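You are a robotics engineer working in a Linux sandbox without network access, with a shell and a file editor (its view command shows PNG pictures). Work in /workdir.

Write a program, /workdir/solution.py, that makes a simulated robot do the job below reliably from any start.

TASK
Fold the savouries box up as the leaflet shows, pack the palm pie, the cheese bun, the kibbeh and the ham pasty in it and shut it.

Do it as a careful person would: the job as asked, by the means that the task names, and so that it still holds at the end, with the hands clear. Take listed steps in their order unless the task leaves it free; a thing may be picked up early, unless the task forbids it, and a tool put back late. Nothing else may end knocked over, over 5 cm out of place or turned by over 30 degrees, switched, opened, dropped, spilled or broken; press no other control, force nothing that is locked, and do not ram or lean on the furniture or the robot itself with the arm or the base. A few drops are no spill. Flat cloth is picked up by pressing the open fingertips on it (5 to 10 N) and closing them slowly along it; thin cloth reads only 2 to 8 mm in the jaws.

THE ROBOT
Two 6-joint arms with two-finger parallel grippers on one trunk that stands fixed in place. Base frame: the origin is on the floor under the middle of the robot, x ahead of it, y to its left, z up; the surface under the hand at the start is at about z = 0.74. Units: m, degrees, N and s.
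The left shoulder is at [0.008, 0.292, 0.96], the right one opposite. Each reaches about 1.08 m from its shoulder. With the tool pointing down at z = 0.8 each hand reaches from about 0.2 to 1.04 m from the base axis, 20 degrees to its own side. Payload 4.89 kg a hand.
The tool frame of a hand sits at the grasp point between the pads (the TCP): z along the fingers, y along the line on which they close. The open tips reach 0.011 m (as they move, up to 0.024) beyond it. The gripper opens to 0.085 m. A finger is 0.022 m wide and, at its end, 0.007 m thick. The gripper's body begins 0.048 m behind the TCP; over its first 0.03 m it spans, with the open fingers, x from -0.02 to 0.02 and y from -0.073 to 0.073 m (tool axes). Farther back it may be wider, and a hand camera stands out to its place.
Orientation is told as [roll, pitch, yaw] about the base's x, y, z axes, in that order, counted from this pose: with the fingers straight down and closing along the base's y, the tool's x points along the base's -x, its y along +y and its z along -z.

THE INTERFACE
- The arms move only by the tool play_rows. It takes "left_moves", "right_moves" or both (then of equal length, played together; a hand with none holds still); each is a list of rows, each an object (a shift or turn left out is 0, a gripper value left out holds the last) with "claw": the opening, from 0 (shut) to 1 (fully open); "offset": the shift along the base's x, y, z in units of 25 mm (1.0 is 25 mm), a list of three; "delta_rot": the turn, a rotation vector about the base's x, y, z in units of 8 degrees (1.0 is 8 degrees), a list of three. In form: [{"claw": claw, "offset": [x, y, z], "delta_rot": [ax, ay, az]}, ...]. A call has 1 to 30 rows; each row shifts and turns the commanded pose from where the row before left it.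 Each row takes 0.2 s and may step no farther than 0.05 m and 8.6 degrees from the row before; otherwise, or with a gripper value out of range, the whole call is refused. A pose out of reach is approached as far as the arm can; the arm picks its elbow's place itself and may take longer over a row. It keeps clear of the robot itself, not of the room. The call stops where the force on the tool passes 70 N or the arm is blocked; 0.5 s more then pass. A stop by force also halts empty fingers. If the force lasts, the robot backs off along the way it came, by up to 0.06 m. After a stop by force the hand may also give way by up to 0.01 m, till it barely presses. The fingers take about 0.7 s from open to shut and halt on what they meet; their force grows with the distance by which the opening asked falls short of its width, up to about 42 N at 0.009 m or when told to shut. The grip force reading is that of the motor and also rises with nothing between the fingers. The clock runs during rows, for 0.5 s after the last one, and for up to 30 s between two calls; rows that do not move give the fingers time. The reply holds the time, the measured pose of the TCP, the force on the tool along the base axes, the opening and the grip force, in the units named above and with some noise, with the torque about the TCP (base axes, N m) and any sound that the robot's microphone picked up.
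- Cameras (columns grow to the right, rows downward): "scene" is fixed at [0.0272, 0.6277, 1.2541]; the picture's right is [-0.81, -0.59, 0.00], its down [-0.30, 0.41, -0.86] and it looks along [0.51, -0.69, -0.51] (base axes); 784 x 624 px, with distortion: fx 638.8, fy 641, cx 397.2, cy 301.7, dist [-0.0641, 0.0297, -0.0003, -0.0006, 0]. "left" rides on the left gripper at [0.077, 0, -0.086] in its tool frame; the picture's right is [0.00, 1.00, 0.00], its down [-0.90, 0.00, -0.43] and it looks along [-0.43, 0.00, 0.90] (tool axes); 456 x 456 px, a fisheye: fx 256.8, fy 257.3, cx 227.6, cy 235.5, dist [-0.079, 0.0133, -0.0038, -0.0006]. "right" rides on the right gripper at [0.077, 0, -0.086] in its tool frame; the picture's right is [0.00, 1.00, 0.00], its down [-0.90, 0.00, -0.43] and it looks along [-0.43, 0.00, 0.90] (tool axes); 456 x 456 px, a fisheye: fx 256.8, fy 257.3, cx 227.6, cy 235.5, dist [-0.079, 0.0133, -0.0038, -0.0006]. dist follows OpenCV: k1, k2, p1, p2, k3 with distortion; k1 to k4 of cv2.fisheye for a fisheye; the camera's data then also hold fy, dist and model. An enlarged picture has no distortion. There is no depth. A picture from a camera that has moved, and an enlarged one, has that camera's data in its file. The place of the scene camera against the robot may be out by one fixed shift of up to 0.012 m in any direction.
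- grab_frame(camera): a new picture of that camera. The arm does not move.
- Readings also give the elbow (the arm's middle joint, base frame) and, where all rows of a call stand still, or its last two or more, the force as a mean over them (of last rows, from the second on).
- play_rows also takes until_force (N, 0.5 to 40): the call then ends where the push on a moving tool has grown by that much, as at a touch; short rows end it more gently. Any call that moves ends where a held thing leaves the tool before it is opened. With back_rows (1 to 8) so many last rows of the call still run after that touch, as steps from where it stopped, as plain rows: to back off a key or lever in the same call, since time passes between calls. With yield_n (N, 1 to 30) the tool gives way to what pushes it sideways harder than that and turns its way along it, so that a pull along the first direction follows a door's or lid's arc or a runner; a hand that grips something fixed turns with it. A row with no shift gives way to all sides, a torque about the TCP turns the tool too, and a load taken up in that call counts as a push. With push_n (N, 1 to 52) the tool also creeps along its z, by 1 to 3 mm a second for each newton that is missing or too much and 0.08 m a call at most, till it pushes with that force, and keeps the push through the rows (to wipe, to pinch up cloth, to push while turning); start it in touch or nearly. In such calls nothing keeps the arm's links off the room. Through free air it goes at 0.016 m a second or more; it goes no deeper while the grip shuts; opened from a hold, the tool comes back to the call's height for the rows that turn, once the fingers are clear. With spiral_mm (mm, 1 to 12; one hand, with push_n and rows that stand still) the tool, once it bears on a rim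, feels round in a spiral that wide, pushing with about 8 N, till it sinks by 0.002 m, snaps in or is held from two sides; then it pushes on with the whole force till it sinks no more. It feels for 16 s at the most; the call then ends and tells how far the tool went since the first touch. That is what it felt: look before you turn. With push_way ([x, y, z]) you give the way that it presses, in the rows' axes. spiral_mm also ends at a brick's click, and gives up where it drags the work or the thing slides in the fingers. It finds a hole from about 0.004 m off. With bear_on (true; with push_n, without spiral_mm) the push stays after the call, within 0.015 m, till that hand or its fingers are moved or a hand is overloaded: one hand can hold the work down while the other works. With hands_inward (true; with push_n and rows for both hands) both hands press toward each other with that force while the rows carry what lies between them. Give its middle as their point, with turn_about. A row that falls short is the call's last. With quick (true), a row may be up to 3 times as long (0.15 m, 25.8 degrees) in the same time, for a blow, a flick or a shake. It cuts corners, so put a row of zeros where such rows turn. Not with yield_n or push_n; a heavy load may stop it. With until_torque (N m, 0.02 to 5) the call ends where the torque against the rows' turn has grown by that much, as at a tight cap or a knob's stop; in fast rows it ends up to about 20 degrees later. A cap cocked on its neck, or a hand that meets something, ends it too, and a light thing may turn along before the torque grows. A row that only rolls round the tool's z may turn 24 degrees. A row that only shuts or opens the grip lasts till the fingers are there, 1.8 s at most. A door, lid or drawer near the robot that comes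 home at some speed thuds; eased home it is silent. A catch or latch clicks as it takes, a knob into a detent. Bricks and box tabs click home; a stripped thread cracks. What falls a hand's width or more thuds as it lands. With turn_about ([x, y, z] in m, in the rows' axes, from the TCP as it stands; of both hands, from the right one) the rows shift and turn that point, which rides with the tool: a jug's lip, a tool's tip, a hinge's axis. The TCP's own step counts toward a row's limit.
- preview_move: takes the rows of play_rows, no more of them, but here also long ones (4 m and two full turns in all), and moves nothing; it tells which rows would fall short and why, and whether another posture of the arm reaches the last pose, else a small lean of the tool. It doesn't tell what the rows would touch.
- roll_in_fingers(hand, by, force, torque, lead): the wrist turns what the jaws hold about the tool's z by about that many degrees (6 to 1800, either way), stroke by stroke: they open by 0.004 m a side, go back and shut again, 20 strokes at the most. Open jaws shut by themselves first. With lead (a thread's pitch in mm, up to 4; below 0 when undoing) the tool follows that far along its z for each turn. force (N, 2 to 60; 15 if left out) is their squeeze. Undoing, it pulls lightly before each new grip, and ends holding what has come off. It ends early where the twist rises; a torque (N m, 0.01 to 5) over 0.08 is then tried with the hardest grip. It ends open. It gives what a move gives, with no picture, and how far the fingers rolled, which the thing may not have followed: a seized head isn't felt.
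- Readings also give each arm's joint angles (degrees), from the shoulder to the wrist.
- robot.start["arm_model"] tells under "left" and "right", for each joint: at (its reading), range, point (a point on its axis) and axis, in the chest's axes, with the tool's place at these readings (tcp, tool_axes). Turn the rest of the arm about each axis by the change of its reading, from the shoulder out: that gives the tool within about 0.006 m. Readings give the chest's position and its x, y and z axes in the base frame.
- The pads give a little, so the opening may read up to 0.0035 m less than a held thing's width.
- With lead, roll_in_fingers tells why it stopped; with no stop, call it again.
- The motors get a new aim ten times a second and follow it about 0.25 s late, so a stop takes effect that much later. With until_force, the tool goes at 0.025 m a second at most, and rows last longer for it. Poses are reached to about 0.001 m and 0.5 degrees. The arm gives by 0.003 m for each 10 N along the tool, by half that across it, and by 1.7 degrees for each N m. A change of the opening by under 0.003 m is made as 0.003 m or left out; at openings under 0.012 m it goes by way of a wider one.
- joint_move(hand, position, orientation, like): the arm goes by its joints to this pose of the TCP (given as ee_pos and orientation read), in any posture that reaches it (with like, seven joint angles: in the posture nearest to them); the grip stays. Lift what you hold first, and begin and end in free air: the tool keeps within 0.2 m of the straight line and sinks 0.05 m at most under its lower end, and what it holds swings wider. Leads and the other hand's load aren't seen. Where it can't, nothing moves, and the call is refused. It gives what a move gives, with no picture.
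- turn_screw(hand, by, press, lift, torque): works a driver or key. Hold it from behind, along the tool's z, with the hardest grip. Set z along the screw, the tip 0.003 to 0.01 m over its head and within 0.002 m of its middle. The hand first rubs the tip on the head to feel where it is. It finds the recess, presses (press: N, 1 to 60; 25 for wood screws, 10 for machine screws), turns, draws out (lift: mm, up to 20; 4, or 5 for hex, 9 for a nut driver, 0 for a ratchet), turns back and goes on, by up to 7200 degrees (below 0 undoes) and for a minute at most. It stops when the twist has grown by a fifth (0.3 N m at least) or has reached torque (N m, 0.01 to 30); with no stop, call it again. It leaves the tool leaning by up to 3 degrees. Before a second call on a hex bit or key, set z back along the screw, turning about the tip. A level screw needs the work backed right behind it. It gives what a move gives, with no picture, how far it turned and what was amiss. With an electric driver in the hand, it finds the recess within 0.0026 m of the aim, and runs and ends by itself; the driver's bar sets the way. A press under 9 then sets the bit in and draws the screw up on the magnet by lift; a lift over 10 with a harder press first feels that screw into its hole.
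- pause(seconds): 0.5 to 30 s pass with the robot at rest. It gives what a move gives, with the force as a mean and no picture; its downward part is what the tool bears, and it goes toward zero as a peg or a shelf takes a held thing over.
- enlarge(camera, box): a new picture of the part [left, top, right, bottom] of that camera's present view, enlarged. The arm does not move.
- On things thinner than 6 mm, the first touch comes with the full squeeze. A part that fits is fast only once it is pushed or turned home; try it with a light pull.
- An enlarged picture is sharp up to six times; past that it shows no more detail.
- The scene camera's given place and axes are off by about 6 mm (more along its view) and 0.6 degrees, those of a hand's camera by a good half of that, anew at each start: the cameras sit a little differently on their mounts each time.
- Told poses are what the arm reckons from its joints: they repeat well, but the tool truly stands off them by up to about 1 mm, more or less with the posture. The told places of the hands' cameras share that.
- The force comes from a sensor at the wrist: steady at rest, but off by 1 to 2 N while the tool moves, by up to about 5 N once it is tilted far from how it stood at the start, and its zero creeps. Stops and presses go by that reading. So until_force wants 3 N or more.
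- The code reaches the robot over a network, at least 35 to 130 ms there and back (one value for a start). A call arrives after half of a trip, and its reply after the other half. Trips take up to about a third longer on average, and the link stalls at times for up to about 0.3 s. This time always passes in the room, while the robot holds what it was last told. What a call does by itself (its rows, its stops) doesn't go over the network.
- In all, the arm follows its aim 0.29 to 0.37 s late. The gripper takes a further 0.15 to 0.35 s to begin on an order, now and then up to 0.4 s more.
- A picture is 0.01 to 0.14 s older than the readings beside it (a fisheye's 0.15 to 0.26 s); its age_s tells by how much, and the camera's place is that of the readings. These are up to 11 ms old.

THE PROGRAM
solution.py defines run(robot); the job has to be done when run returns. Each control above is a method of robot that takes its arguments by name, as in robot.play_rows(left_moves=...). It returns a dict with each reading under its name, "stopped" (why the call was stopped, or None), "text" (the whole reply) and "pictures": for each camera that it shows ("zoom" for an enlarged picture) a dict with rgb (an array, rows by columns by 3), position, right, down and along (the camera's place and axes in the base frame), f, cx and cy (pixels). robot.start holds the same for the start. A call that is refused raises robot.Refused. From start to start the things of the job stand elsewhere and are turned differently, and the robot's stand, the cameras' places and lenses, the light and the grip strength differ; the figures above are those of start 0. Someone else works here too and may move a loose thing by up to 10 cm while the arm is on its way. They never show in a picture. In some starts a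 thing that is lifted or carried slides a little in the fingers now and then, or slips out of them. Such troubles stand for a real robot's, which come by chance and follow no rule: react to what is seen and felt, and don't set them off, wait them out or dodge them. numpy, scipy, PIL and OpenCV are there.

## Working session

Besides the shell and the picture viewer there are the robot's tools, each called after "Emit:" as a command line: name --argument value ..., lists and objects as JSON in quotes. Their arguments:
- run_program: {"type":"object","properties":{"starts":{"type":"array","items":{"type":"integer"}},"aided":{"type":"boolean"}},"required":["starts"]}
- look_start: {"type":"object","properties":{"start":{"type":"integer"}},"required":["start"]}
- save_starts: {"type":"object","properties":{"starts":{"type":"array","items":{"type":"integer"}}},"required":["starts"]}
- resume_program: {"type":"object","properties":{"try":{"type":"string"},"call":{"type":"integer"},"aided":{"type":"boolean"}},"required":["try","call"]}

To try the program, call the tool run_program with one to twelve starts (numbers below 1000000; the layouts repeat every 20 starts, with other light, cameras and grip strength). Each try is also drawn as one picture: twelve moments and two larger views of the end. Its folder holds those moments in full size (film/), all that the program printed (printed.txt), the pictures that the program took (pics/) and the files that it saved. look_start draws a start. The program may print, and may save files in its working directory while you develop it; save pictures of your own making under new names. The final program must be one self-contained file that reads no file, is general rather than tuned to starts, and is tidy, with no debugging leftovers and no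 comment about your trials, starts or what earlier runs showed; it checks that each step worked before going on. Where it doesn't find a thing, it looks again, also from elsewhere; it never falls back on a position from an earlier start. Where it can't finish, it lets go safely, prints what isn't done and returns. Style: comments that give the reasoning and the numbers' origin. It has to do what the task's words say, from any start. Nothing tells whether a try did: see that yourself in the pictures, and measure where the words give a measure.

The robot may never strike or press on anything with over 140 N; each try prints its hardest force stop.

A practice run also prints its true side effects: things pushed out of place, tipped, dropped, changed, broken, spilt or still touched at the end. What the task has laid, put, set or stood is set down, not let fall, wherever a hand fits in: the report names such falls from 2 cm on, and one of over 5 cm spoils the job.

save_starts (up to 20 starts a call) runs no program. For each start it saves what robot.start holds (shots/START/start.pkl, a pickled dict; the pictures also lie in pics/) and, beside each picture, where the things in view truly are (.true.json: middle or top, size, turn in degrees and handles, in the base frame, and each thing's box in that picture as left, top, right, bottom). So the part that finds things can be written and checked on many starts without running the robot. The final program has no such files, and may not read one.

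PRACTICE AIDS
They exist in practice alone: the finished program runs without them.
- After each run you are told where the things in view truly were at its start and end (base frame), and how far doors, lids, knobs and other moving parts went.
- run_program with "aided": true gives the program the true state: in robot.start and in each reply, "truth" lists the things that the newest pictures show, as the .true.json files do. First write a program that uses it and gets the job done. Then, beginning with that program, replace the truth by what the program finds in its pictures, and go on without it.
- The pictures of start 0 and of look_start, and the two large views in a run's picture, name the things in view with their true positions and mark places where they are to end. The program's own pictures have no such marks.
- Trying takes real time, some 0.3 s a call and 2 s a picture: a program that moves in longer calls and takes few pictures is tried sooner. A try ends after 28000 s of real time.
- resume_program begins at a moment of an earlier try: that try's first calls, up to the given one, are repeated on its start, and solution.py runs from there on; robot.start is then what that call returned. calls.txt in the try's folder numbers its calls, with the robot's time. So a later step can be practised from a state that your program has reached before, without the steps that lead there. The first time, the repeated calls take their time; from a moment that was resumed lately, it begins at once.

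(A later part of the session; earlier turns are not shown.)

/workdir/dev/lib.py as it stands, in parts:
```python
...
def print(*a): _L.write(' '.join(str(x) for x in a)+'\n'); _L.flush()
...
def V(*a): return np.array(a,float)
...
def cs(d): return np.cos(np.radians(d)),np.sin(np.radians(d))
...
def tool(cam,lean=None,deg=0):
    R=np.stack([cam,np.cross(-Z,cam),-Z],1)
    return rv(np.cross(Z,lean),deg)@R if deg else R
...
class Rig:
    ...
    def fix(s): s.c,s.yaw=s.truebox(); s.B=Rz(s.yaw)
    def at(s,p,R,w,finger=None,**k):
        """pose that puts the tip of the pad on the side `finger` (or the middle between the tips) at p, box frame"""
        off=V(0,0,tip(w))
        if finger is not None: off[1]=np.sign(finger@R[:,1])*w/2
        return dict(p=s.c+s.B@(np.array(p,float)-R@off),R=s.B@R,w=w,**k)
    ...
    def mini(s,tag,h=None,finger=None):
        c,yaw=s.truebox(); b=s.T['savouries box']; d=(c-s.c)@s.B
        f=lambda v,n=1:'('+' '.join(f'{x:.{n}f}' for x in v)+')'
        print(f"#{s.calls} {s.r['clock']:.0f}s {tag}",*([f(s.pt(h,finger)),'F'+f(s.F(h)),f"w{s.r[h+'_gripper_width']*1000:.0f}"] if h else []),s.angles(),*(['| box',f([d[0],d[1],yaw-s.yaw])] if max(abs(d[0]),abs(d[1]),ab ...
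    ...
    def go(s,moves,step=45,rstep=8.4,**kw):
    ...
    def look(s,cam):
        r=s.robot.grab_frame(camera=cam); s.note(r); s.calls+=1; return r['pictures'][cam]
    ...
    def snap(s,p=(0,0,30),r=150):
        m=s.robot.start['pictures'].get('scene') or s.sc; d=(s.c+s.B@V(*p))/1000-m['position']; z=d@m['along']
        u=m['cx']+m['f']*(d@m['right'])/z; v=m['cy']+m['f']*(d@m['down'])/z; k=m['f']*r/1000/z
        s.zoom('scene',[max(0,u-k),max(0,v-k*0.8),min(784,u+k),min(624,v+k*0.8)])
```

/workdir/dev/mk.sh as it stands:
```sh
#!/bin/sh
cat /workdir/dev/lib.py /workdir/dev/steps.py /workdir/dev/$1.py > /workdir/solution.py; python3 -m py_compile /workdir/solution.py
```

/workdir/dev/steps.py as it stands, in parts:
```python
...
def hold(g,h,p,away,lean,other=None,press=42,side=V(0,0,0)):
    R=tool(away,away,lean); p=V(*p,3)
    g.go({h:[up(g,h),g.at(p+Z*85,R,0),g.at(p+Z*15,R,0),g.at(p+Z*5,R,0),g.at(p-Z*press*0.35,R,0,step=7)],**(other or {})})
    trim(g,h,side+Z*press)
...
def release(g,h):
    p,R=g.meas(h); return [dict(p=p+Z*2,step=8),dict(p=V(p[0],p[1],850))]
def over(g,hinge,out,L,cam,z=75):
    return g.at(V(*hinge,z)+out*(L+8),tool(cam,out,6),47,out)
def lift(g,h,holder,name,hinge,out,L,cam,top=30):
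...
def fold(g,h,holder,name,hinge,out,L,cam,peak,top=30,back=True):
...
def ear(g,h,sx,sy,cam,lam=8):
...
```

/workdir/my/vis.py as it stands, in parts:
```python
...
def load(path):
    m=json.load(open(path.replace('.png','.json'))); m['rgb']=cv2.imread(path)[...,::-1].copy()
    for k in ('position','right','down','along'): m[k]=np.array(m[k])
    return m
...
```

View /workdir/runs/018_start1/film.png

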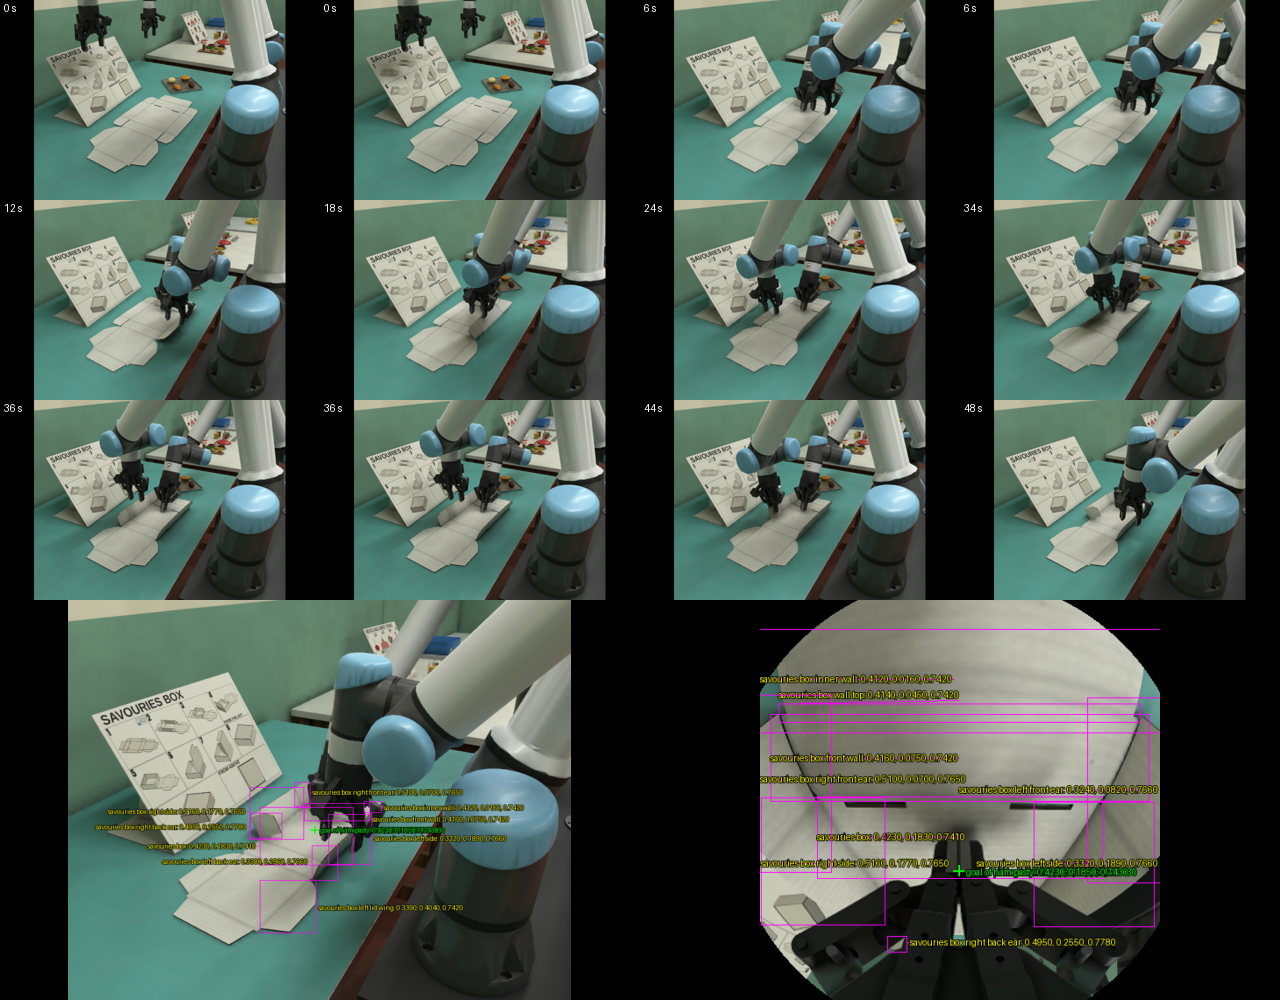

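```bash
cd /workdir; python - <<'E'
import pickle,json
d=pickle.load(open('shots/1/start.pkl','rb'))
print(json.dumps(d['arm_model'],default=lambda x:x.tolist())[:3500])
print([k for k in d])
T=json.load(open('shots/1/pics/000_scene.true.json'))['things']
for t in T: print(t)
E
ls my; cat runs/018_start1/calls.txt | cut -c1-150 | head -30
```

```text
{"left": {"at": [3.99, 19.77, 0.0, 83.76, 103.56, 89.99, 3.99], "range": [[-170.0, 170.0], [-95.0, 112.0], [0.0, 0.0], [2.0, 164.0], [-66.0, 273.0], [-170.0, 170.0], [-175.0, 175.0]], "point": [[0.06, 0.42, 0.0], [0.0504, 0.2823, 0.0], [0.0504, 0.2823, 0.0], [0.2029, 0.403, 0.4], [0.5831, 0.3765, 0.3083], [0.5743, 0.2498, 0.3083], [0.6741, 0.2428, 0.2083]], "axis": [[0.0, 0.0, -1.0], [0.0696, 0.9976, 0.0], [0.0, 0.0, 0.0], [0.0696, 0.9976, 0.0], [-0.0696, -0.9976, 0.0], [0.9976, -0.0696, 0.0006], [-0.0006, 0.0002, 1.0]], "slides": [false, false, false, false, false, false, false], "tcp": [0.6742, 0.2428, 0.0663], "tool_axes": [[-1.0, 0.0001, -0.0006], [0.0001, 1.0, -0.0002], [0.0006, -0.0002, -1.0]]}, "right": {"at": [2.34, 25.65, 0.0, 82.68, 108.36, 89.97, 2.32], "range": [[-170.0, 170.0], [-95.0, 112.0], [0.0, 0.0], [2.0, 164.0], [-66.0, 273.0], [-170.0, 170.0], [-175.0, 175.0]], "point": [[0.06, -0.42, 0.0], [0.0544, -0.2821, 0.0], [0.0544, -0.2821, 0.0], [0.2436, -0.4055, 0.3831], [0.6154, -0.3903, 0.2598], [0.6102, -0.2635, 0.2598], [0.7102, -0.2593, 0.1599]], "axis": [[0.0, 0.0, 1.0], [-0.0407, 0.9992, 0.0], [0.0, 0.0, 0.0], [-0.0407, 0.9992, 0.0], [0.0407, -0.9992, 0.0], [-0.9992, -0.0407, -0.0004], [0.0004, 0.0005, -1.0]], "slides": [false, false, false, false, false, false, false], "tcp": [0.7102, -0.2593, 0.0178], "tool_axes": [[-1.0, -0.0003, -0.0004], [-0.0003, 1.0, 0.0005], [0.0004, 0.0005, -1.0]]}}
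['stopped', 'text', 'clock', 'left_ee_pos', 'left_orientation', 'left_force', 'left_moment', 'left_gripper_width', 'left_finger_force', 'left_joint angles', 'left_elbow', 'right_ee_pos', 'right_orientation', 'right_force', 'right_moment', 'right_gripper_width', 'right_finger_force', 'right_joint angles', 'right_elbow', 'chest position', 'chest axes', 'pictures', 'arm_model']
{'name': 'savouries box', 'centre': [0.422, 0.183, 0.741], 'size': [0.163, 0.163, 0.003], 'yaw': -4.0, 'tilt': 0, 'foot_top_z': [0.74, 0.743], 'box': [300, 324, 466, 413]}
{'name': 'palm pie', 'centre': [0.463, -0.229, 0.758], 'size': [0.054, 0.053, 0.028], 'yaw': 45.0, 'tilt': 0, 'foot_top_z': [0.744, 0.772], 'box': [457, 236, 487, 257]}
{'name': 'savouries box inside', 'top': [0.422, 0.185, 0.743], 'size': [0.136, 0.126], 'yaw': -4.0}
{'name': 'cheese bun', 'centre': [0.523, -0.17, 0.758], 'size': [0.045, 0.045, 0.029], 'yaw': 45.0, 'tilt': 0, 'foot_top_z': [0.744, 0.773], 'box': [417, 241, 442, 261]}
{'name': 'kibbeh', 'centre': [0.404, -0.169, 0.758], 'size': [0.062, 0.033, 0.029], 'yaw': 125.0, 'tilt': 0, 'foot_top_z': [0.744, 0.773], 'box': [481, 253, 500, 274]}
{'name': 'ham pasty', 'centre': [0.464, -0.11, 0.755], 'size': [0.062, 0.037, 0.023], 'yaw': 145.0, 'tilt': 0, 'foot_top_z': [0.744, 0.767], 'box': [431, 262, 458, 282]}
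{'name': 'savouries box leaflet', 'centre': [0.73, 0.177, 0.873], 'size': [0.42, 0.193, 0.265], 'yaw': -88.0, 'tilt': 0, 'foot_top_z': [0.74, 1.005], 'box': [35, 113, 334, 399]}
{'name': 'savouries box right back ear', 'centre': [0.537, 0.284, 0.741], 'handles': [[0.534, 0.307, 0.741]], 'moves': 'turns', 'axis': [1.0, -0.06, 0.0], 'pivot': [0.536, 0.254, 0.741], 'now': 0.0, 'shut_open': [90.0, 0.0], 'box': [247, 362, 298, 396]}
{'name': 'savouries box right side', 'centre': [0.53, 0.176, 0.741], 'moves': 'turns', 'axis': [-0.06, -1.0, 0.0], 'pivot': [0.504, 0.178, 0.741], 'now': -0.0, 'shut_open': [90.0, 0.0], 'box': [270, 315, 366, 374]}
{'name': 'savouries box right lid wing', 'centre': [0.533, 0.391, 0.741], 'handles': [[0.55, 0.403, 0.741]], 'moves': 'turns', 'axis': [-0.06, -1.0, 0.0], 'pivot': [0.512, 0.389, 0.741], 'now': 0.0, 'shut_open': [90.0, 0.0], 'box': [173, 395, 273, 460]}
{'name': 'small baking tray', 'centre': [0.464, -0.169, 0.744], 'size': [0.18, 0.18, 0.008], 'yaw': 45.0, 'tilt': 0, 'foot_top_z': [0.74, 0.748], 'box': [398, 240, 525, 292]}
{'name': 'savouries box right front ear', 'centre': [0.523, 0.069, 0.741], 'handles': [[0.518, 0.047, 0.741]], 'moves': 'turns', 'axis': [-1.0, 0.06, 0.0], 'pivot': [0.526, 0.098, 0.741], 'now': -0.0, 'shut_open': [90.0, 0.0], 'box': [339, 303, 385, 324]}
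{'name': 'savouries box back wall', 'centre': [0.429, 0.291, 0.741], 'moves': 'turns', 'axis': [1.0, -0.06, 0.0], 'pivot': [0.427, 0.265, 0.741], 'now': -0.0, 'shut_open': [90.0, 0.0], 'box': [272, 374, 406, 437]}
{'name': 'savouries box lid', 'centre': [0.435, 0.394, 0.741], 'moves': 'turns', 'axis': [1.0, -0.06, 0.0], 'pivot': [0.431, 0.317, 0.741], 'now': 0.0, 'shut_open': [90.0, 0.0], 'box': [184, 394, 379, 518]}
{'name': 'savouries box front wall', 'centre': [0.416, 0.075, 0.741], 'moves': 'turns', 'axis': [-1.0, 0.06, 0.0], 'pivot': [0.417, 0.102, 0.741], 'now': -0.0, 'shut_open': [90.0, 0.0], 'box': [368, 309, 482, 353]}
{'name': 'savouries box wall top', 'centre': [0.414, 0.045, 0.741], 'moves': 'turns', 'axis': [-1.0, 0.06, 0.0], 'pivot': [0.414, 0.049, 0.741], 'now': -0.0, 'shut_open': [90.0, 0.0], 'box': [388, 308, 482, 336]}
dump.py
geom.py
grip.png
leaf.png
rect.png
scenes0.png
scenes1.png
vis.py
1 0.1 s grab_frame
2 4.8 s play_rows
3 5.8 s play_rows
4 8.6 s play_rows
5 12.0 s play_rows
6 17.9 s play_rows
7 20.8 s play_rows
8 24.4 s play_rows
9 27.9 s play_rows
10 33.7 s play_rows
11 35.7 s play_rows
12 35.8 s grab_frame
13 40.5 s play_rows
14 43.6 s play_rows
15 45.8 s play_rows
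16 48.1 s play_rows
```

View /workdir/my/leaf.png

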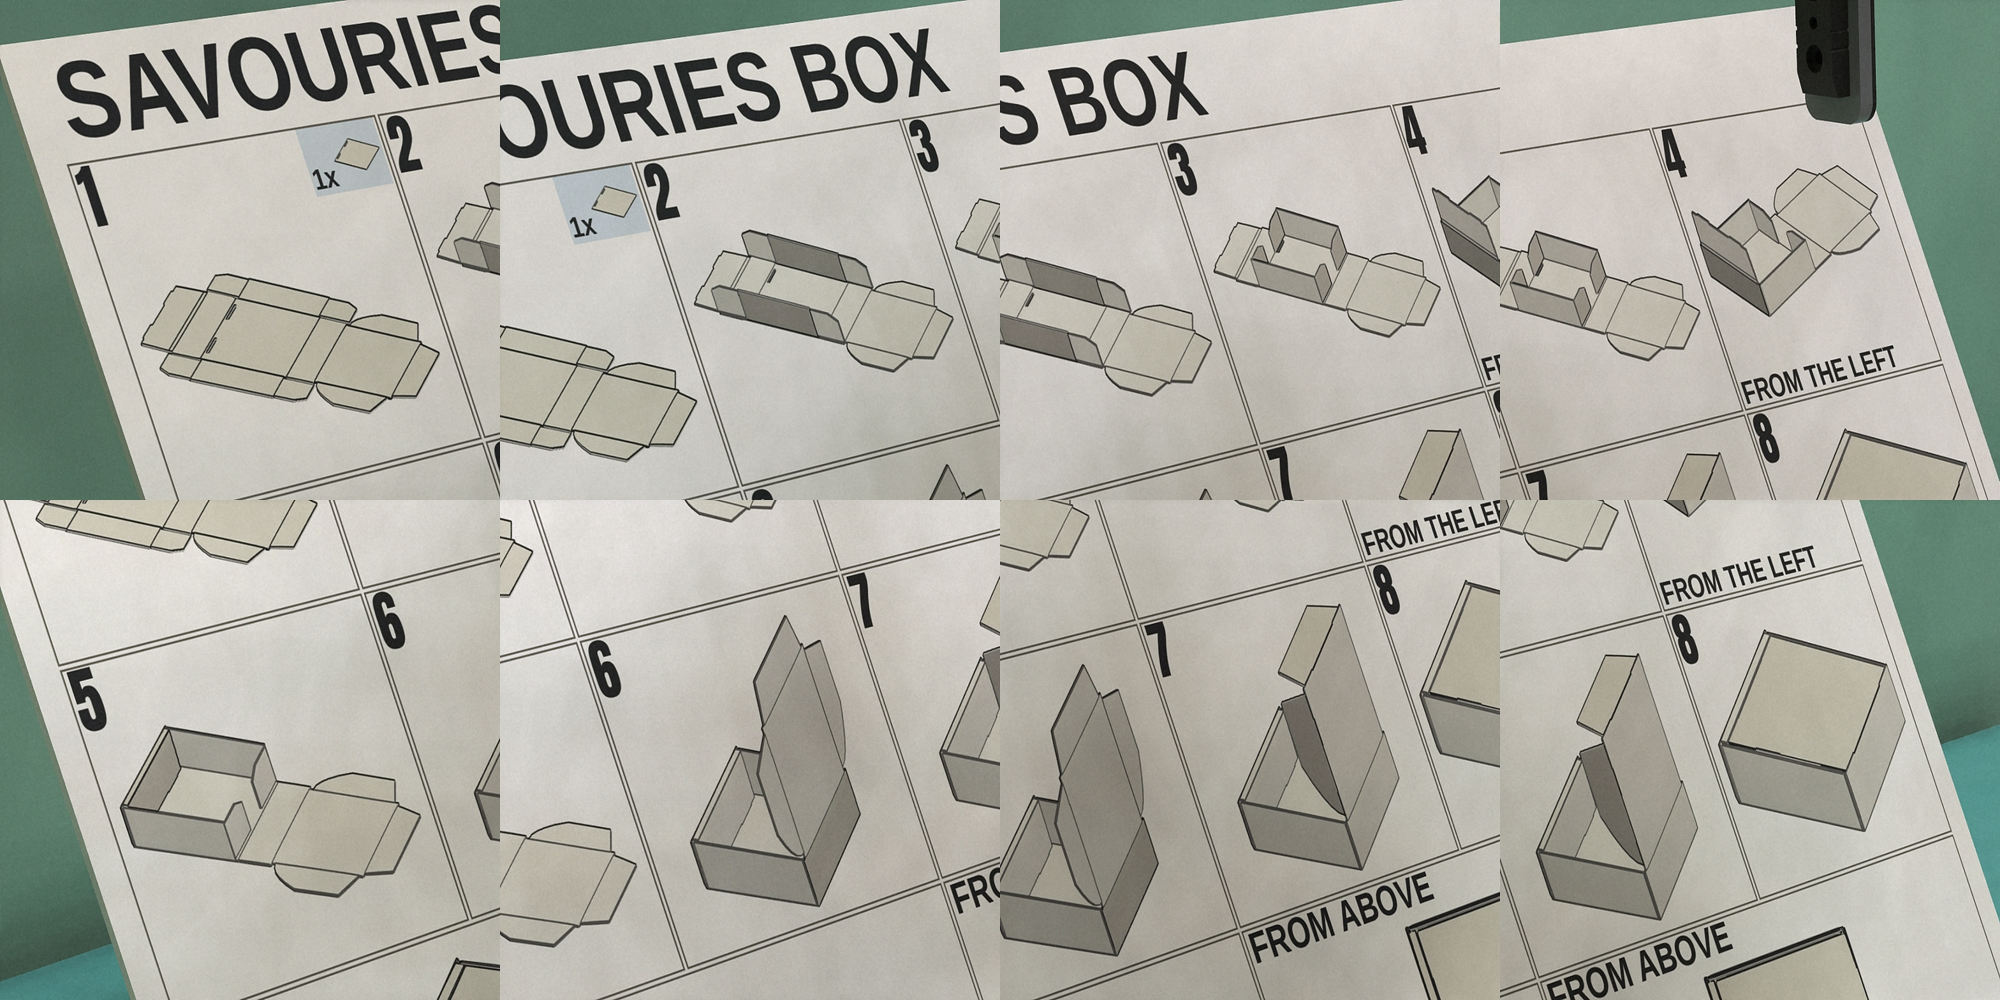

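```bash
cd /workdir; python - <<'E'
import json
for c in ('scene','left','right'):
  T=json.load(open(f'shots/1/pics/000_{c}.true.json'))['things']
  for t in T:
    if 'moves' in t and c=='scene': print(t['name'],t.get('handles'),t['shut_open'],t['pivot'])
E
cat runs/018_start1/printed.txt | head -50; cat my/geom.py | head -40
```

```text
savouries box right back ear [[0.534, 0.307, 0.741]] [90.0, 0.0] [0.536, 0.254, 0.741]
savouries box right side None [90.0, 0.0] [0.504, 0.178, 0.741]
savouries box right lid wing [[0.55, 0.403, 0.741]] [90.0, 0.0] [0.512, 0.389, 0.741]
savouries box right front ear [[0.518, 0.047, 0.741]] [90.0, 0.0] [0.526, 0.098, 0.741]
savouries box back wall None [90.0, 0.0] [0.427, 0.265, 0.741]
savouries box lid None [90.0, 0.0] [0.431, 0.317, 0.741]
savouries box front wall None [90.0, 0.0] [0.417, 0.102, 0.741]
savouries box wall top None [90.0, 0.0] [0.414, 0.049, 0.741]
Traceback (most recent call last):
  File "solution.py", line 170, in run
    ear(g,B,1,1,Y); ear(g,B,-1,1,Y); g.fix()
                    ~~~^^^^^^^^^^^^
  File "solution.py", line 159, in ear
    g.go({h:[up(g,h),A(-27,36,80,W),A(-27,36,z+10,W),A(-27,36,z,W),A(10,32,z,W,step=10),A(22,20,z,W,step=10),A(24,0,z,W,step=10),A(24,-24,z,W,step=10)]})
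    ~~~~^^^^^^^^^^^^^^^^^^^^^^^^^^^^^^^^^^^^^^^^^^^^^^^^^^^^^^^^^^^^^^^^^^^^^^^^^^^^^^^^^^^^^^^^^^^^^^^^^^^^^^^^^^^^^^^^^^^^^^^^^^^^^^^^^^^^^^^^^^^^^^^^^
  File "solution.py", line 109, in go
    if 'out of reach' in s.r['text']: raise RuntimeError('reach')
                                      ^^^^^^^^^^^^^^^^^^^^^^^^^^^
RuntimeError: reach
import json,numpy as np,collections
A=collections.defaultdict(list)
for s in range(20):
    T={}
    for c in ('left','right','scene'):
        for t in json.load(open(f'shots/{s}/pics/000_{c}.true.json'))['things']: T[t['name']]=t
    b=T['savouries box']; c=np.array(b['centre'])
    # refine yaw from far parts
    a=np.radians(b['yaw']); R=np.array([[np.cos(a),-np.sin(a),0],[np.sin(a),np.cos(a),0],[0,0,1]])
    for n,t in T.items():
        if 'pivot' in t:
            A[n].append(np.r_[(np.array(t['centre'])-c)@R,(np.array(t['pivot'])-c)@R,np.array(t['axis'])@R,((np.array(t['handles'][0])-c)@R if 'handles' in t else [0,0,0]),t['shut_open']])
np.set_printoptions(precision=4,suppress=True,linewidth=200)
for n,v in A.items():
    m=np.mean(v,0); print(f'{n[14:]:18s}',len(v),'c',m[:2],'piv',m[3:5],'ax',m[6:8].round(2),'h',m[9:11],m[12:])
```

```bash
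cd /workdir; sed -i 's/A(-27,36,80,W),A(-27,36,z+10,W),A(-27,36,z,W)/A(-36,36,80,W),A(-36,36,z+10,W),A(-36,36,z,W)/' dev/steps.py
cat > dev/e9.py <<'E'
def run(robot):
    g=Rig(robot); g.look('scene'); g.fix(); F,B='right','left'
    hold(g,F,(0,-45),-Y,22,{B:[over(g,(-81.6,35),-X,53.4,Y)]}); g.mini('hold',F)
    fold(g,B,F,'LS',(-81.6,35),-X,53.4,Y,160); g.fix()
    fold(g,B,F,'RS',(81.6,35),X,53.4,Y,154); g.fix()
    g.look('scene')
    ear(g,B,1,1,Y); ear(g,B,-1,1,Y); g.fix()
    g.go({F:release(g,F)+[g.at((-100,-130,110),tool(-Y),50)]})
    hold(g,B,(0,20),Y,30); g.mini('hold',B); g.look('scene'); g.fix()
    ear(g,F,-1,-1,-Y); ear(g,F,1,-1,-Y)
    g.go({F:[g.at((0,-220,110),tool(-Y),47)]})
    g.snap(); g.look('scene'); g.mini('end')
E
dev/mk.sh e9
```

```text
(no output)
```

Emit:
run_program --starts '[13]' --aided true

```text
start 13: the program ran to its end; ended at 82 s after 31 calls; force stops 0; side effects: pp box is still touched; picture: runs/019_start13/film.png
truly, at the start (base frame, m): savouries box middle [0.572, 0.192, 0.741], turned -9.0 degrees; palm pie middle [0.542, -0.215, 0.758], turned -3.0 degrees; savouries box inside top [0.572, 0.193, 0.743], turned -9.0 degrees; cheese bun middle [0.625, -0.219, 0.758], turned -3.0 degrees; kibbeh middle [0.546, -0.131, 0.758], turned 77.0 degrees; ham pasty middle [0.629, -0.135, 0.755], turned 97.0 degrees; savouries box front wall middle [0.555, 0.085, 0.741], turned to -0.0 degrees (shut 90.0, open 0.0); savouries box wall top middle [0.55, 0.055, 0.741], turned to -0.0 degrees (shut 90.0, open 0.0); savouries box left side middle [0.465, 0.209, 0.741], turned to -0.0 degrees (shut 90.0, open 0.0); savouries box left front ear middle [0.448, 0.102, 0.741], turned to -0.0 degrees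 (shut 90.0, open 0.0); savouries box inner wall middle [0.546, 0.026, 0.741], turned to -0.0 degrees (shut 90.0, open 0.0); savouries box right side middle [0.679, 0.174, 0.741], turned to -0.0 degrees (shut 90.0, open 0.0); savouries box right front ear middle [0.662, 0.068, 0.741], turned to -0.0 degrees (shut 90.0, open 0.0); savouries box back wall middle [0.589, 0.298, 0.741], turned to -0.0 degrees (shut 90.0, open 0.0); savouries box left back ear middle [0.482, 0.315, 0.741], turned to 0.0 degrees (shut 90.0, open 0.0); small baking tray middle [0.586, -0.175, 0.744], turned -3.0 degrees
truly, at the end (base frame, m): savouries box middle [0.572, 0.191, 0.741], turned -9.0 degrees; palm pie middle [0.542, -0.215, 0.758], turned -3.0 degrees; savouries box inside top [0.572, 0.193, 0.743], turned -9.0 degrees; cheese bun middle [0.625, -0.219, 0.758], turned -3.0 degrees; kibbeh middle [0.546, -0.131, 0.758], turned 77.0 degrees; ham pasty middle [0.629, -0.135, 0.755], turned 97.0 degrees; savouries box left back ear middle [0.52, 0.278, 0.778], turned to 90.3 degrees (shut 90.0, open 0.0); savouries box back wall middle [0.589, 0.298, 0.741], turned to 0.0 degrees (shut 90.0, open 0.0); savouries box right back ear middle [0.65, 0.257, 0.778], turned to 91.5 degrees (shut 90.0, open 0.0); savouries box left side middle [0.481, 0.205, 0.766], turned to 66.5 degrees (shut 90.0, open 0.0); savouries box right side middle [0.664, 0.176, 0.766], turned to 64.5 degrees (shut 90.0, open 0.0); savouries box left front ear middle [0.495, 0.124, 0.778], turned to 90.4 degrees (shut 90.0, open 0.0); savouries box right front ear middle [0.625, 0.103, 0.778], turned to 90.1 degrees (shut 90.0, open 0.0); savouries box inner wall middle [0.546, 0.025, 0.742], turned to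 -0.0 degrees (shut 90.0, open 0.0); savouries box front wall middle [0.555, 0.084, 0.742], turned to 0.0 degrees (shut 90.0, open 0.0); savouries box wall top middle [0.55, 0.055, 0.742], turned to -0.0 degrees (shut 90.0, open 0.0)
truly, parts that move: savouries box front wall turns from 90 (shut) to 0 (open) degrees: -0 at the start, -0 to -0 on the way, 0 at the end; savouries box wall top turns from 90 (shut) to 0 (open) degrees: -0 at the start, -0 to -0 on the way, -0 at the end; savouries box left side turns from 90 (shut) to 0 (open) degrees: -0 at the start, -0 to 146.9 on the way, 66.5 at the end; savouries box left front ear turns from 90 (shut) to 0 (open) degrees: -0 at the start, -25.6 to 166.4 on the way, 90.4 at the end; savouries box inner wall turns from 90 (shut) to 0 (open) degrees: -0 at the start, -0 to -0 on the way, -0 at the end; savouries box right side turns from 90 (shut) to 0 (open) degrees: -0 at the start, -0 to 142 on the way, 64.5 at the end; savouries box right front ear turns from 90 (shut) to 0 (open) degrees: -0 at the start, -13.2 to 165.8 on the way, 90.1 at the end; savouries box back wall turns from 90 (shut) to 0 (open) degrees: -0 at the start, -0 to -0 on the way, 0 at the end
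```

```bash
cd /workdir; d=$(ls -d runs/*|tail -1); cat $d/log.txt; ls $d/pics
```

```text
#3 6s hold (0.2 -45.1 6.3) F(-2.1 0.3 38.9) w0  
#4 9s LS edge (-133.2 35.9 0.7) F(-13.6 1.9 6.0) w49  
     hold F [ 3.5  2.  36.9]
#5 12s LS lifted (-125.0 36.6 26.2) F(-12.6 4.5 2.4) w49 LS=29 | box (1.3 -0.1 -0.6) 
#6 19s LS peak (-42.5 35.3 26.3) F(-9.3 -0.8 19.3) w49 LBE=-26 LFE=-26 LS=147 | box (1.3 -0.2 -0.6) 
#7 21s LS rest LBE=-12 LFE=-12 LS=75 | box (1.3 -0.2 -0.6) 
#8 24s RS edge (133.1 36.7 1.2) F(13.9 0.5 0.5) w49 LFE=-12 LS=74 
     hold F [-5.5 -3.2 40.3]
#9 28s RS lifted (123.7 37.4 29.2) F(11.1 1.8 1.4) w49 LFE=-12 LS=74 RS=32 | box (-1.3 -0.0 0.6) 
#10 34s RS peak (45.0 35.2 29.6) F(4.5 -2.1 13.0) w48 LBE=-12 LFE=-12 LS=74 RBE=-13 RFE=-13 RS=142 | box (-1.3 -0.0 0.6) 
#11 36s RS rest LBE=-12 LFE=-12 LS=74 RBE=-3 RFE=-3 RS=72 | box (-1.3 -0.0 0.6) 
#13 41s ear swept (60.5 54.8 24.9) F(-0.0 0.9 0.2) w50 LFE=-12 LS=74 RBE=144 RFE=-3 RS=71 
#14 43s ear pinched (75.4 52.7 22.4) F(1.4 0.8 -1.2) w10 LFE=-12 LS=74 RBE=168 RFE=-3 RS=82 
#15 45s ear rest LFE=-12 LS=74 RBE=93 RFE=-3 RS=64 
#16 50s ear swept (-60.2 54.5 25.3) F(0.6 0.9 0.4) w50 LBE=144 LFE=-12 LS=74 RBE=92 RFE=-3 RS=64 
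#17 52s ear pinched (-74.1 52.3 22.5) F(-1.0 0.8 -0.5) w12 LBE=167 LFE=-12 LS=81 RBE=92 RFE=-3 RS=64 
#18 54s ear rest LBE=91 LFE=-12 LS=70 RBE=92 RFE=-3 RS=64 
#21 61s hold (0.3 20.0 8.1) F(-0.2 -2.9 41.6) w0 LBE=90 LFE=-12 LS=70 RBE=92 RFE=-3 RS=64 
#23 66s ear swept (-60.8 -54.6 24.7) F(0.2 -0.8 -0.2) w50 LBE=90 LFE=145 LS=74 RBE=92 RFE=-3 RS=64 
#24 68s ear pinched (-74.3 -52.6 22.0) F(-0.6 0.0 -0.1) w12 LBE=90 LFE=166 LS=81 RBE=92 RFE=-3 RS=64 
#25 71s ear rest LBE=90 LFE=91 LS=66 RBE=92 RFE=-3 RS=64 
#26 76s ear swept (60.6 -55.1 25.0) F(-1.4 -1.0 1.0) w50 LBE=90 LFE=90 LS=66 RBE=92 RFE=143 RS=72 
#27 78s ear pinched (73.9 -52.6 22.3) F(0.3 -1.2 -0.7) w13 LBE=90 LFE=90 LS=66 RBE=92 RFE=166 RS=81 
#28 80s ear rest LBE=90 LFE=90 LS=66 RBE=92 RFE=91 RS=64 
#31 82s end LBE=90 LFE=90 LS=66 RBE=92 RFE=90 RS=64 
000_left.json
000_left.png
000_right.json
000_right.png
000_scene.json
000_scene.png
001_scene.json
001_scene.png
017_scene.json
017_scene.png
030_scene.json
030_scene.png
041_zoom.json
041_zoom.png
042_scene.json
042_scene.png
```

View /workdir/runs/019_start13/pics/041_zoom.png

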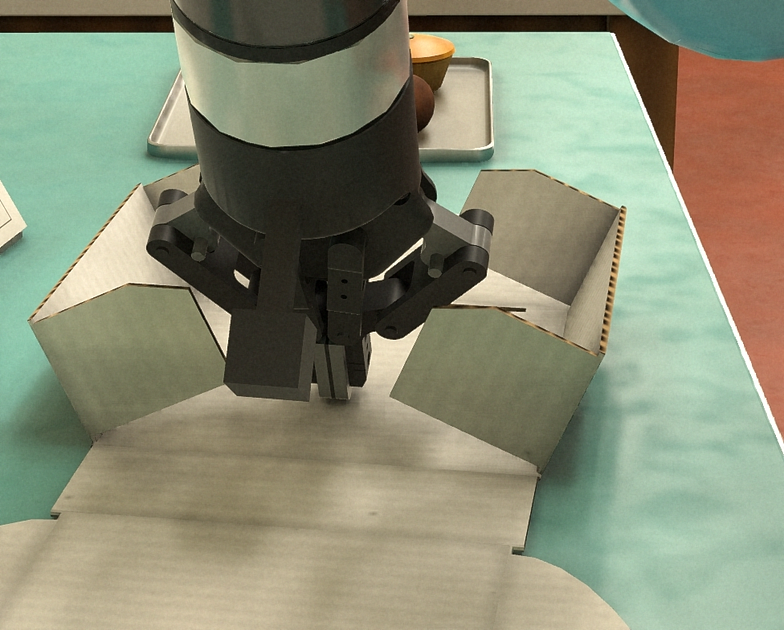

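```bash
cd /workdir; cat >> dev/steps.py <<'E'
def chain(t1,t2,r=52.5):
    u=lambda a:V(*cs(a))
    return V(0,1.5)+53*u(t1)+7*u(t1+t2/2)+r*u(t1+t2)
def front_raise(g,h,holder,cam):
    out=-Y; dr=lift(g,h,holder,'IW',(0,-138),out,56,cam,30)
    R=tool(cam,out,6); H=V(0,-81.6,0)+out*dr
    A=lambda r,z,**k:g.at(H+out*r+Z*z,R,47,out,**k)
    def face(t1,t2):
        a=t1+t2; c,s=cs(a)
        if a<84:
            r,z=chain(t1,t2); return A(r+1.5*s-np.interp(a,[10,45,75],[4,3,0])-1,z-np.interp(a,[10,84],[7,10]))
        r,z=chain(t1,t2,43); return A(r+1.5*s,z-1.5*c)
    L=112.4
    g.go({h:[A(56.4+56*0.866+8,29,n=2),A(L+5,17),A(L+5,2.5,n=2),A(L,2.5)]+[face(a*0.2,a*0.8) for a in range(10,46,5)],holder:[{}]*8+[dict(d=-out*2.0,n=8)]}); g.mini('a',h,out)
    g.go({h:[face(a,36+(a-9)*0.25) for a in range(14,46,5)]}); g.mini('b',h,out)
    g.go({h:[face(a,45-(a-44)*0.2) for a in range(50,93,6)]}); g.mini('c',h,out)
    g.go({h:[face(a,35*(a-30)/60) for a in range(80,29,-12)]+[dict(d=Z*60)]}); g.mini('rest',h,out)
def front_roll(g,h,cam):
    out=-Y; H=V(0,-81.6,0)
    def A(r,z,lean=20,w=37,fing=-out,**k): return g.at(H+out*r+Z*z,tool(cam,out,lean),w,fing,**k)
    g.go({h:[A(105,130),A(105,75),A(70,80,step=10),A(30,92,step=10),A(5,95,step=8)]}); g.mini('r1',h,-out)
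    g.go({h:[A(-12,90,step=6),A(-25,78,step=6),A(-33,62,step=6)]}); g.mini('r2',h,-out); g.snap((0,-80,40),110)
    g.go({h:[A(2,40,15,fing=out,step=5),A(2,30,6,fing=out,step=5),A(2,21,0,fing=out,step=5)]}); g.mini('r3',h,out); g.snap((0,-80,40),110)
    g.go({h:[A(1.5,21,0,w,fing=out) for w in (32,27,22,18,14,10,6)]+[{},{}]}); g.mini('r4',h,out)
    g.go({h:[A(4,21,0,25,fing=out,n=3),A(4,90,0,25,fing=out,step=20)]}); g.mini('r5',h,out)
E
cat > dev/e10.py <<'E'
def run(robot):
    g=Rig(robot); g.sc=g.look('scene'); g.fix(); F,B='right','left'
    front_raise(g,F,B,X)
    front_roll(g,F,X)
    g.go({F:[g.at((0,-200,130),tool(X),47)]})
    g.snap(); g.look('scene'); g.mini('end')
E
dev/mk.sh e10
```

```text
(no output)
```

Emit:
resume_program --try "019_start13" --call 31 --aided true

```text
start 13: the program ran to its end; ended at 118 s after 17 calls; force stops 0; side effects: pp box is still touched; picture: runs/020_start13/film.png
truly, at the start (base frame, m): savouries box middle [0.572, 0.192, 0.741], turned -9.0 degrees; palm pie middle [0.542, -0.215, 0.758], turned -3.0 degrees; savouries box inside top [0.572, 0.193, 0.743], turned -9.0 degrees; cheese bun middle [0.625, -0.219, 0.758], turned -3.0 degrees; kibbeh middle [0.546, -0.131, 0.758], turned 77.0 degrees; ham pasty middle [0.629, -0.135, 0.755], turned 97.0 degrees; savouries box front wall middle [0.555, 0.085, 0.741], turned to -0.0 degrees (shut 90.0, open 0.0); savouries box wall top middle [0.55, 0.055, 0.741], turned to -0.0 degrees (shut 90.0, open 0.0); savouries box left side middle [0.465, 0.209, 0.741], turned to -0.0 degrees (shut 90.0, open 0.0); savouries box left front ear middle [0.448, 0.102, 0.741], turned to -0.0 degrees (shut 90.0, open 0.0); savouries box inner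 wall middle [0.546, 0.026, 0.741], turned to -0.0 degrees (shut 90.0, open 0.0); savouries box right side middle [0.679, 0.174, 0.741], turned to -0.0 degrees (shut 90.0, open 0.0); savouries box right front ear middle [0.662, 0.068, 0.741], turned to -0.0 degrees (shut 90.0, open 0.0); savouries box back wall middle [0.589, 0.298, 0.741], turned to -0.0 degrees (shut 90.0, open 0.0); savouries box left back ear middle [0.482, 0.315, 0.741], turned to 0.0 degrees (shut 90.0, open 0.0); small baking tray middle [0.586, -0.175, 0.744], turned -3.0 degrees
truly, at the end (base frame, m): savouries box middle [0.572, 0.191, 0.741], turned -9.0 degrees; palm pie middle [0.542, -0.215, 0.758], turned -3.0 degrees; savouries box inside top [0.572, 0.193, 0.743], turned -9.0 degrees; cheese bun middle [0.625, -0.219, 0.758], turned -3.0 degrees; kibbeh middle [0.546, -0.131, 0.758], turned 77.0 degrees; ham pasty middle [0.629, -0.135, 0.755], turned 97.0 degrees; savouries box left back ear middle [0.52, 0.279, 0.778], turned to 90.3 degrees (shut 90.0, open 0.0); savouries box back wall middle [0.589, 0.298, 0.741], turned to 0.0 degrees (shut 90.0, open 0.0); savouries box right back ear middle [0.65, 0.257, 0.778], turned to 91.5 degrees (shut 90.0, open 0.0); savouries box left side middle [0.481, 0.206, 0.766], turned to 66.5 degrees (shut 90.0, open 0.0); savouries box right side middle [0.664, 0.177, 0.766], turned to 64.5 degrees (shut 90.0, open 0.0); savouries box left front ear middle [0.496, 0.124, 0.778], turned to 90.4 degrees (shut 90.0, open 0.0); savouries box right front ear middle [0.625, 0.104, 0.778], turned to 90.1 degrees (shut 90.0, open 0.0); savouries box front wall middle [0.555, 0.084, 0.742], turned to 0.0 degrees (shut 90.0, open 0.0); savouries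 box inner wall middle [0.546, 0.026, 0.748], turned to 5.4 degrees (shut 90.0, open 0.0); savouries box wall top middle [0.55, 0.055, 0.742], turned to 6.3 degrees (shut 90.0, open 0.0)
truly, parts that move: savouries box front wall turns from 90 (shut) to 0 (open) degrees: -0 at the start, -0 to 1.6 on the way, 0 at the end; savouries box wall top turns from 90 (shut) to 0 (open) degrees: -0 at the start, -0 to 23.9 on the way, 6.3 at the end; savouries box left side turns from 90 (shut) to 0 (open) degrees: -0 at the start, -0 to 146.9 on the way, 66.5 at the end; savouries box left front ear turns from 90 (shut) to 0 (open) degrees: -0 at the start, -25.6 to 166.4 on the way, 90.4 at the end; savouries box inner wall turns from 90 (shut) to 0 (open) degrees: -0 at the start, -0 to 22.4 on the way, 5.4 at the end; savouries box right side turns from 90 (shut) to 0 (open) degrees: -0 at the start, -0 to 142 on the way, 64.5 at the end; savouries box right front ear turns from 90 (shut) to 0 (open) degrees: -0 at the start, -13.2 to 165.8 on the way, 90.1 at the end; savouries box back wall turns from 90 (shut) to 0 (open) degrees: -0 at the start, -0 to -0 on the way, 0 at the end
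```

```bash
cd /workdir; d=$(ls -d runs/*|tail -1); cat $d/log.txt; ls $d/pics | grep png
```

```text
#2 87s IW edge (-0.4 -191.5 0.4) F(-0.7 -16.5 4.3) w49 LBE=90 LFE=90 LS=66 RBE=92 RFE=90 RS=64 
     hold F [-1.   5.9 40.6]
#3 91s IW lifted (-0.3 -183.1 29.3) F(-0.5 -13.2 5.3) w49 IW=17 LBE=90 LFE=90 LS=66 RBE=92 RFE=90 RS=64 WT=15 
#4 95s a (-0.7 -174.0 42.5) F(-1.3 -7.3 3.5) w48 FW=2 IW=22 LBE=90 LFE=90 LS=66 RBE=92 RFE=90 RS=64 WT=24 
#5 97s b (-0.4 -122.9 87.8) F(-0.5 -0.8 0.5) w47 IW=5 LBE=90 LFE=90 LS=66 RBE=92 RFE=90 RS=64 WT=6 
   ! hands 14 mm apart in row 7/8
#6 99s c (-0.2 -49.6 95.5) F(-1.3 -0.3 1.0) w47 IW=5 LBE=90 LFE=90 LS=66 RBE=92 RFE=90 RS=64 WT=6 
#7 102s rest (-0.5 -170.3 113.6) F(-0.7 -0.2 -0.1) w47 IW=5 LBE=90 LFE=90 LS=66 RBE=92 RFE=90 RS=64 WT=6 
#8 106s r1 (0.1 -86.2 94.7) F(-1.6 -1.3 0.9) w37 IW=5 LBE=90 LFE=90 LS=66 RBE=92 RFE=90 RS=64 WT=6 
#9 108s r2 (0.1 -48.0 61.6) F(-0.8 -0.3 0.8) w37 IW=5 LBE=90 LFE=90 LS=66 RBE=92 RFE=90 RS=64 WT=6 
#11 111s r3 (-0.1 -84.3 21.1) F(-0.2 -0.0 0.0) w37 IW=5 LBE=90 LFE=90 LS=66 RBE=92 RFE=90 RS=64 WT=6 
#13 114s r4 (0.3 -83.8 21.0) F(-0.4 0.5 0.4) w7 IW=5 LBE=90 LFE=90 LS=66 RBE=92 RFE=90 RS=64 WT=6 
#14 116s r5 (0.1 -85.7 89.2) F(-0.5 0.1 -0.1) w25 IW=5 LBE=90 LFE=90 LS=66 RBE=92 RFE=90 RS=64 WT=6 
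#17 118s end IW=5 LBE=90 LFE=90 LS=66 RBE=92 RFE=90 RS=64 WT=6 
043_scene.png
044_scene.png
057_zoom.png
059_zoom.png
064_zoom.png
065_scene.png
```

```bash
cd /workdir; python - <<'E'
s=open('dev/steps.py').read()
s=s[:s.index('def front_raise')]
s+='''def front_roll(g,h,cam):
    out=-Y; H=V(0,-81.6,0)
    def A(r,z,lean=20,w=37,fing=-out,**k): return g.at(H+out*r+Z*z,tool(cam,out,lean),w,fing,**k)
    def C(t1,t2,r,lean=20,w=37,**k):
        c,s=cs(t1+t2); n=V(-s,c); q=chain(t1,t2,r)-1.5*n; cl,sl=cs(lean)
        P=np.array([(0,0),(7,0),(14,6)])@np.array([(-cl,sl),(sl,cl)])
        wt=np.exp((P@n-(P@n).max())/1.0); p=wt@P/wt.sum()
        return A(*(q-p),lean,w,**k)
    g.go({h:[A(128,90),A(128,19),A(112,19,step=8),C(8,55,40,step=7),C(18,60,36,step=7),C(30,60,35,step=7)]}); g.mini('r0',h,-out)
    g.go({h:[C(t,60-(t-30)*0.2,35) for t in range(37,91,7)]+[C(90,50,35)]}); g.mini('r1',h,-out); g.snap((0,-80,40),110)
    g.go({h:[C(90,t,33) for t in range(60,101,10)]}); g.mini('r2',h,-out); g.snap((0,-80,40),110)
    g.go({h:[A(2,35,15,fing=out,step=5),A(2,28,6,fing=out,step=5),A(2,21,0,fing=out,step=5)]}); g.mini('r3',h,out); g.snap((0,-80,40),110)
    g.go({h:[A(1.5,21,0,w,fing=out) for w in (32,27,22,18,14,10,6)]+[{},{}]}); g.mini('r4',h,out)
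    g.go({h:[A(4,21,0,25,fing=out,n=3),A(4,90,0,25,fing=out,step=20)]}); g.mini('r5',h,out)
'''
open('dev/steps.py','w').write(s)
E
cat > dev/e10.py <<'E'
def run(robot):
    g=Rig(robot); g.sc=g.look('scene'); g.fix(); F,B='right','left'
    fold(g,F,B,'IW',(0,-138),-Y,56,X,100)
    front_roll(g,F,X)
    g.go({F:[g.at((0,-200,130),tool(X),47)]})
    g.snap(); g.look('scene'); g.mini('end')
E
dev/mk.sh e10
```

```text
(no output)
```

Emit:
resume_program --try "019_start13" --call 31 --aided true

```text
start 13: the program ran to its end; ended at 115 s after 17 calls; force stops 0; side effects: pp box is still touched; picture: runs/021_start13/film.png
truly, at the start (base frame, m): savouries box middle [0.572, 0.192, 0.741], turned -9.0 degrees; palm pie middle [0.542, -0.215, 0.758], turned -3.0 degrees; savouries box inside top [0.572, 0.193, 0.743], turned -9.0 degrees; cheese bun middle [0.625, -0.219, 0.758], turned -3.0 degrees; kibbeh middle [0.546, -0.131, 0.758], turned 77.0 degrees; ham pasty middle [0.629, -0.135, 0.755], turned 97.0 degrees; savouries box front wall middle [0.555, 0.085, 0.741], turned to -0.0 degrees (shut 90.0, open 0.0); savouries box wall top middle [0.55, 0.055, 0.741], turned to -0.0 degrees (shut 90.0, open 0.0); savouries box left side middle [0.465, 0.209, 0.741], turned to -0.0 degrees (shut 90.0, open 0.0); savouries box left front ear middle [0.448, 0.102, 0.741], turned to -0.0 degrees (shut 90.0, open 0.0); savouries box inner wall middle [0.546, 0.026, 0.741], turned to -0.0 degrees (shut 90.0, open 0.0); savouries box right side middle [0.679, 0.174, 0.741], turned to -0.0 degrees (shut 90.0, open 0.0); savouries box right front ear middle [0.662, 0.068, 0.741], turned to -0.0 degrees (shut 90.0, open 0.0); savouries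 box back wall middle [0.589, 0.298, 0.741], turned to -0.0 degrees (shut 90.0, open 0.0); savouries box left back ear middle [0.482, 0.315, 0.741], turned to 0.0 degrees (shut 90.0, open 0.0); small baking tray middle [0.586, -0.175, 0.744], turned -3.0 degrees
truly, at the end (base frame, m): savouries box middle [0.572, 0.191, 0.741], turned -9.0 degrees; palm pie middle [0.542, -0.215, 0.758], turned -3.0 degrees; savouries box inside top [0.572, 0.193, 0.743], turned -9.0 degrees; cheese bun middle [0.625, -0.219, 0.758], turned -3.0 degrees; kibbeh middle [0.546, -0.131, 0.758], turned 77.0 degrees; ham pasty middle [0.629, -0.135, 0.755], turned 97.0 degrees; savouries box left back ear middle [0.52, 0.279, 0.778], turned to 90.3 degrees (shut 90.0, open 0.0); savouries box back wall middle [0.589, 0.298, 0.741], turned to 0.0 degrees (shut 90.0, open 0.0); savouries box right back ear middle [0.65, 0.257, 0.778], turned to 91.5 degrees (shut 90.0, open 0.0); savouries box left side middle [0.481, 0.206, 0.766], turned to 66.5 degrees (shut 90.0, open 0.0); savouries box right side middle [0.664, 0.177, 0.766], turned to 64.5 degrees (shut 90.0, open 0.0); savouries box left front ear middle [0.496, 0.124, 0.778], turned to 90.4 degrees (shut 90.0, open 0.0); savouries box right front ear middle [0.625, 0.104, 0.778], turned to 90.1 degrees (shut 90.0, open 0.0); savouries box inner wall middle [0.547, 0.034, 0.761], turned to 46.6 degrees (shut 90.0, open 0.0); savouries box front wall middle [0.555, 0.084, 0.742], turned to 0.1 degrees (shut 90.0, open 0.0); savouries box wall top middle [0.55, 0.055, 0.742], turned to -0.1 degrees (shut 90.0, open 0.0)
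truly, parts that move: savouries box front wall turns from 90 (shut) to 0 (open) degrees: -0 at the start, -0 to 10.1 on the way, 0.1 at the end; savouries box wall top turns from 90 (shut) to 0 (open) degrees: -0 at the start, -0.1 to 14.5 on the way, -0.1 at the end; savouries box left side turns from 90 (shut) to 0 (open) degrees: -0 at the start, -0 to 66.5 on the way, 66.5 at the end; savouries box left front ear turns from 90 (shut) to 0 (open) degrees: -0 at the start, -0 to 90.4 on the way, 90.4 at the end; savouries box inner wall turns from 90 (shut) to 0 (open) degrees: -0 at the start, -0 to 95.9 on the way, 46.6 at the end; savouries box right side turns from 90 (shut) to 0 (open) degrees: -0 at the start, -0 to 64.5 on the way, 64.5 at the end; savouries box right front ear turns from 90 (shut) to 0 (open) degrees: -0 at the start, -0 to 90.1 on the way, 90.1 at the end; savouries box back wall turns from 90 (shut) to 0 (open) degrees: -0 at the start, -0 to -0 on the way, 0 at the end
```

```bash
cd /workdir; d=$(ls -d runs/*|tail -1); cat $d/log.txt; ls $d/pics | grep png
```

```text
#2 87s IW edge (-0.5 -191.5 0.5) F(-1.9 -16.6 5.1) w49 LBE=90 LFE=90 LS=66 RBE=92 RFE=90 RS=64 
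     hold F [-0.8  5.3 40.1]
#3 90s IW lifted (-0.4 -183.4 29.2) F(-2.7 -13.8 5.1) w49 IW=18 LBE=90 LFE=90 LS=66 RBE=92 RFE=90 RS=64 WT=14 
#4 95s IW peak (-0.3 -129.2 48.1) F(-0.2 -2.2 2.5) w48 IW=96 LBE=90 LFE=90 LS=66 RBE=92 RFE=90 RS=64 WT=9 
#5 97s IW rest IW=47 LBE=90 LFE=90 LS=66 RBE=92 RFE=90 RS=64 
#6 101s r0 (-0.6 -143.6 57.9) F(-0.1 -2.4 0.2) w37 FW=10 IW=77 LBE=90 LFE=90 LS=66 RBE=92 RFE=90 RS=64 WT=7 
#7 104s r1 (-0.1 -58.3 82.2) F(-0.7 -0.6 1.2) w37 IW=47 LBE=90 LFE=90 LS=66 RBE=92 RFE=90 RS=64 
#9 106s r2 (-0.2 -43.2 54.6) F(-1.0 -1.1 0.9) w37 IW=47 LBE=90 LFE=90 LS=66 RBE=92 RFE=90 RS=64 
#11 108s r3 (-0.5 -84.2 21.4) F(-0.2 0.7 0.1) w37 IW=47 LBE=90 LFE=90 LS=66 RBE=92 RFE=90 RS=64 
#13 111s r4 (-0.6 -83.6 20.6) F(-0.7 0.6 0.2) w7 IW=47 LBE=90 LFE=90 LS=66 RBE=92 RFE=90 RS=64 
#14 114s r5 (-0.3 -85.1 89.6) F(-0.8 0.5 -0.6) w25 IW=47 LBE=90 LFE=90 LS=66 RBE=92 RFE=90 RS=64 
#17 115s end IW=47 LBE=90 LFE=90 LS=66 RBE=92 RFE=90 RS=64 
044_scene.png
045_scene.png
055_zoom.png
057_zoom.png
059_zoom.png
064_zoom.png
065_scene.png
```

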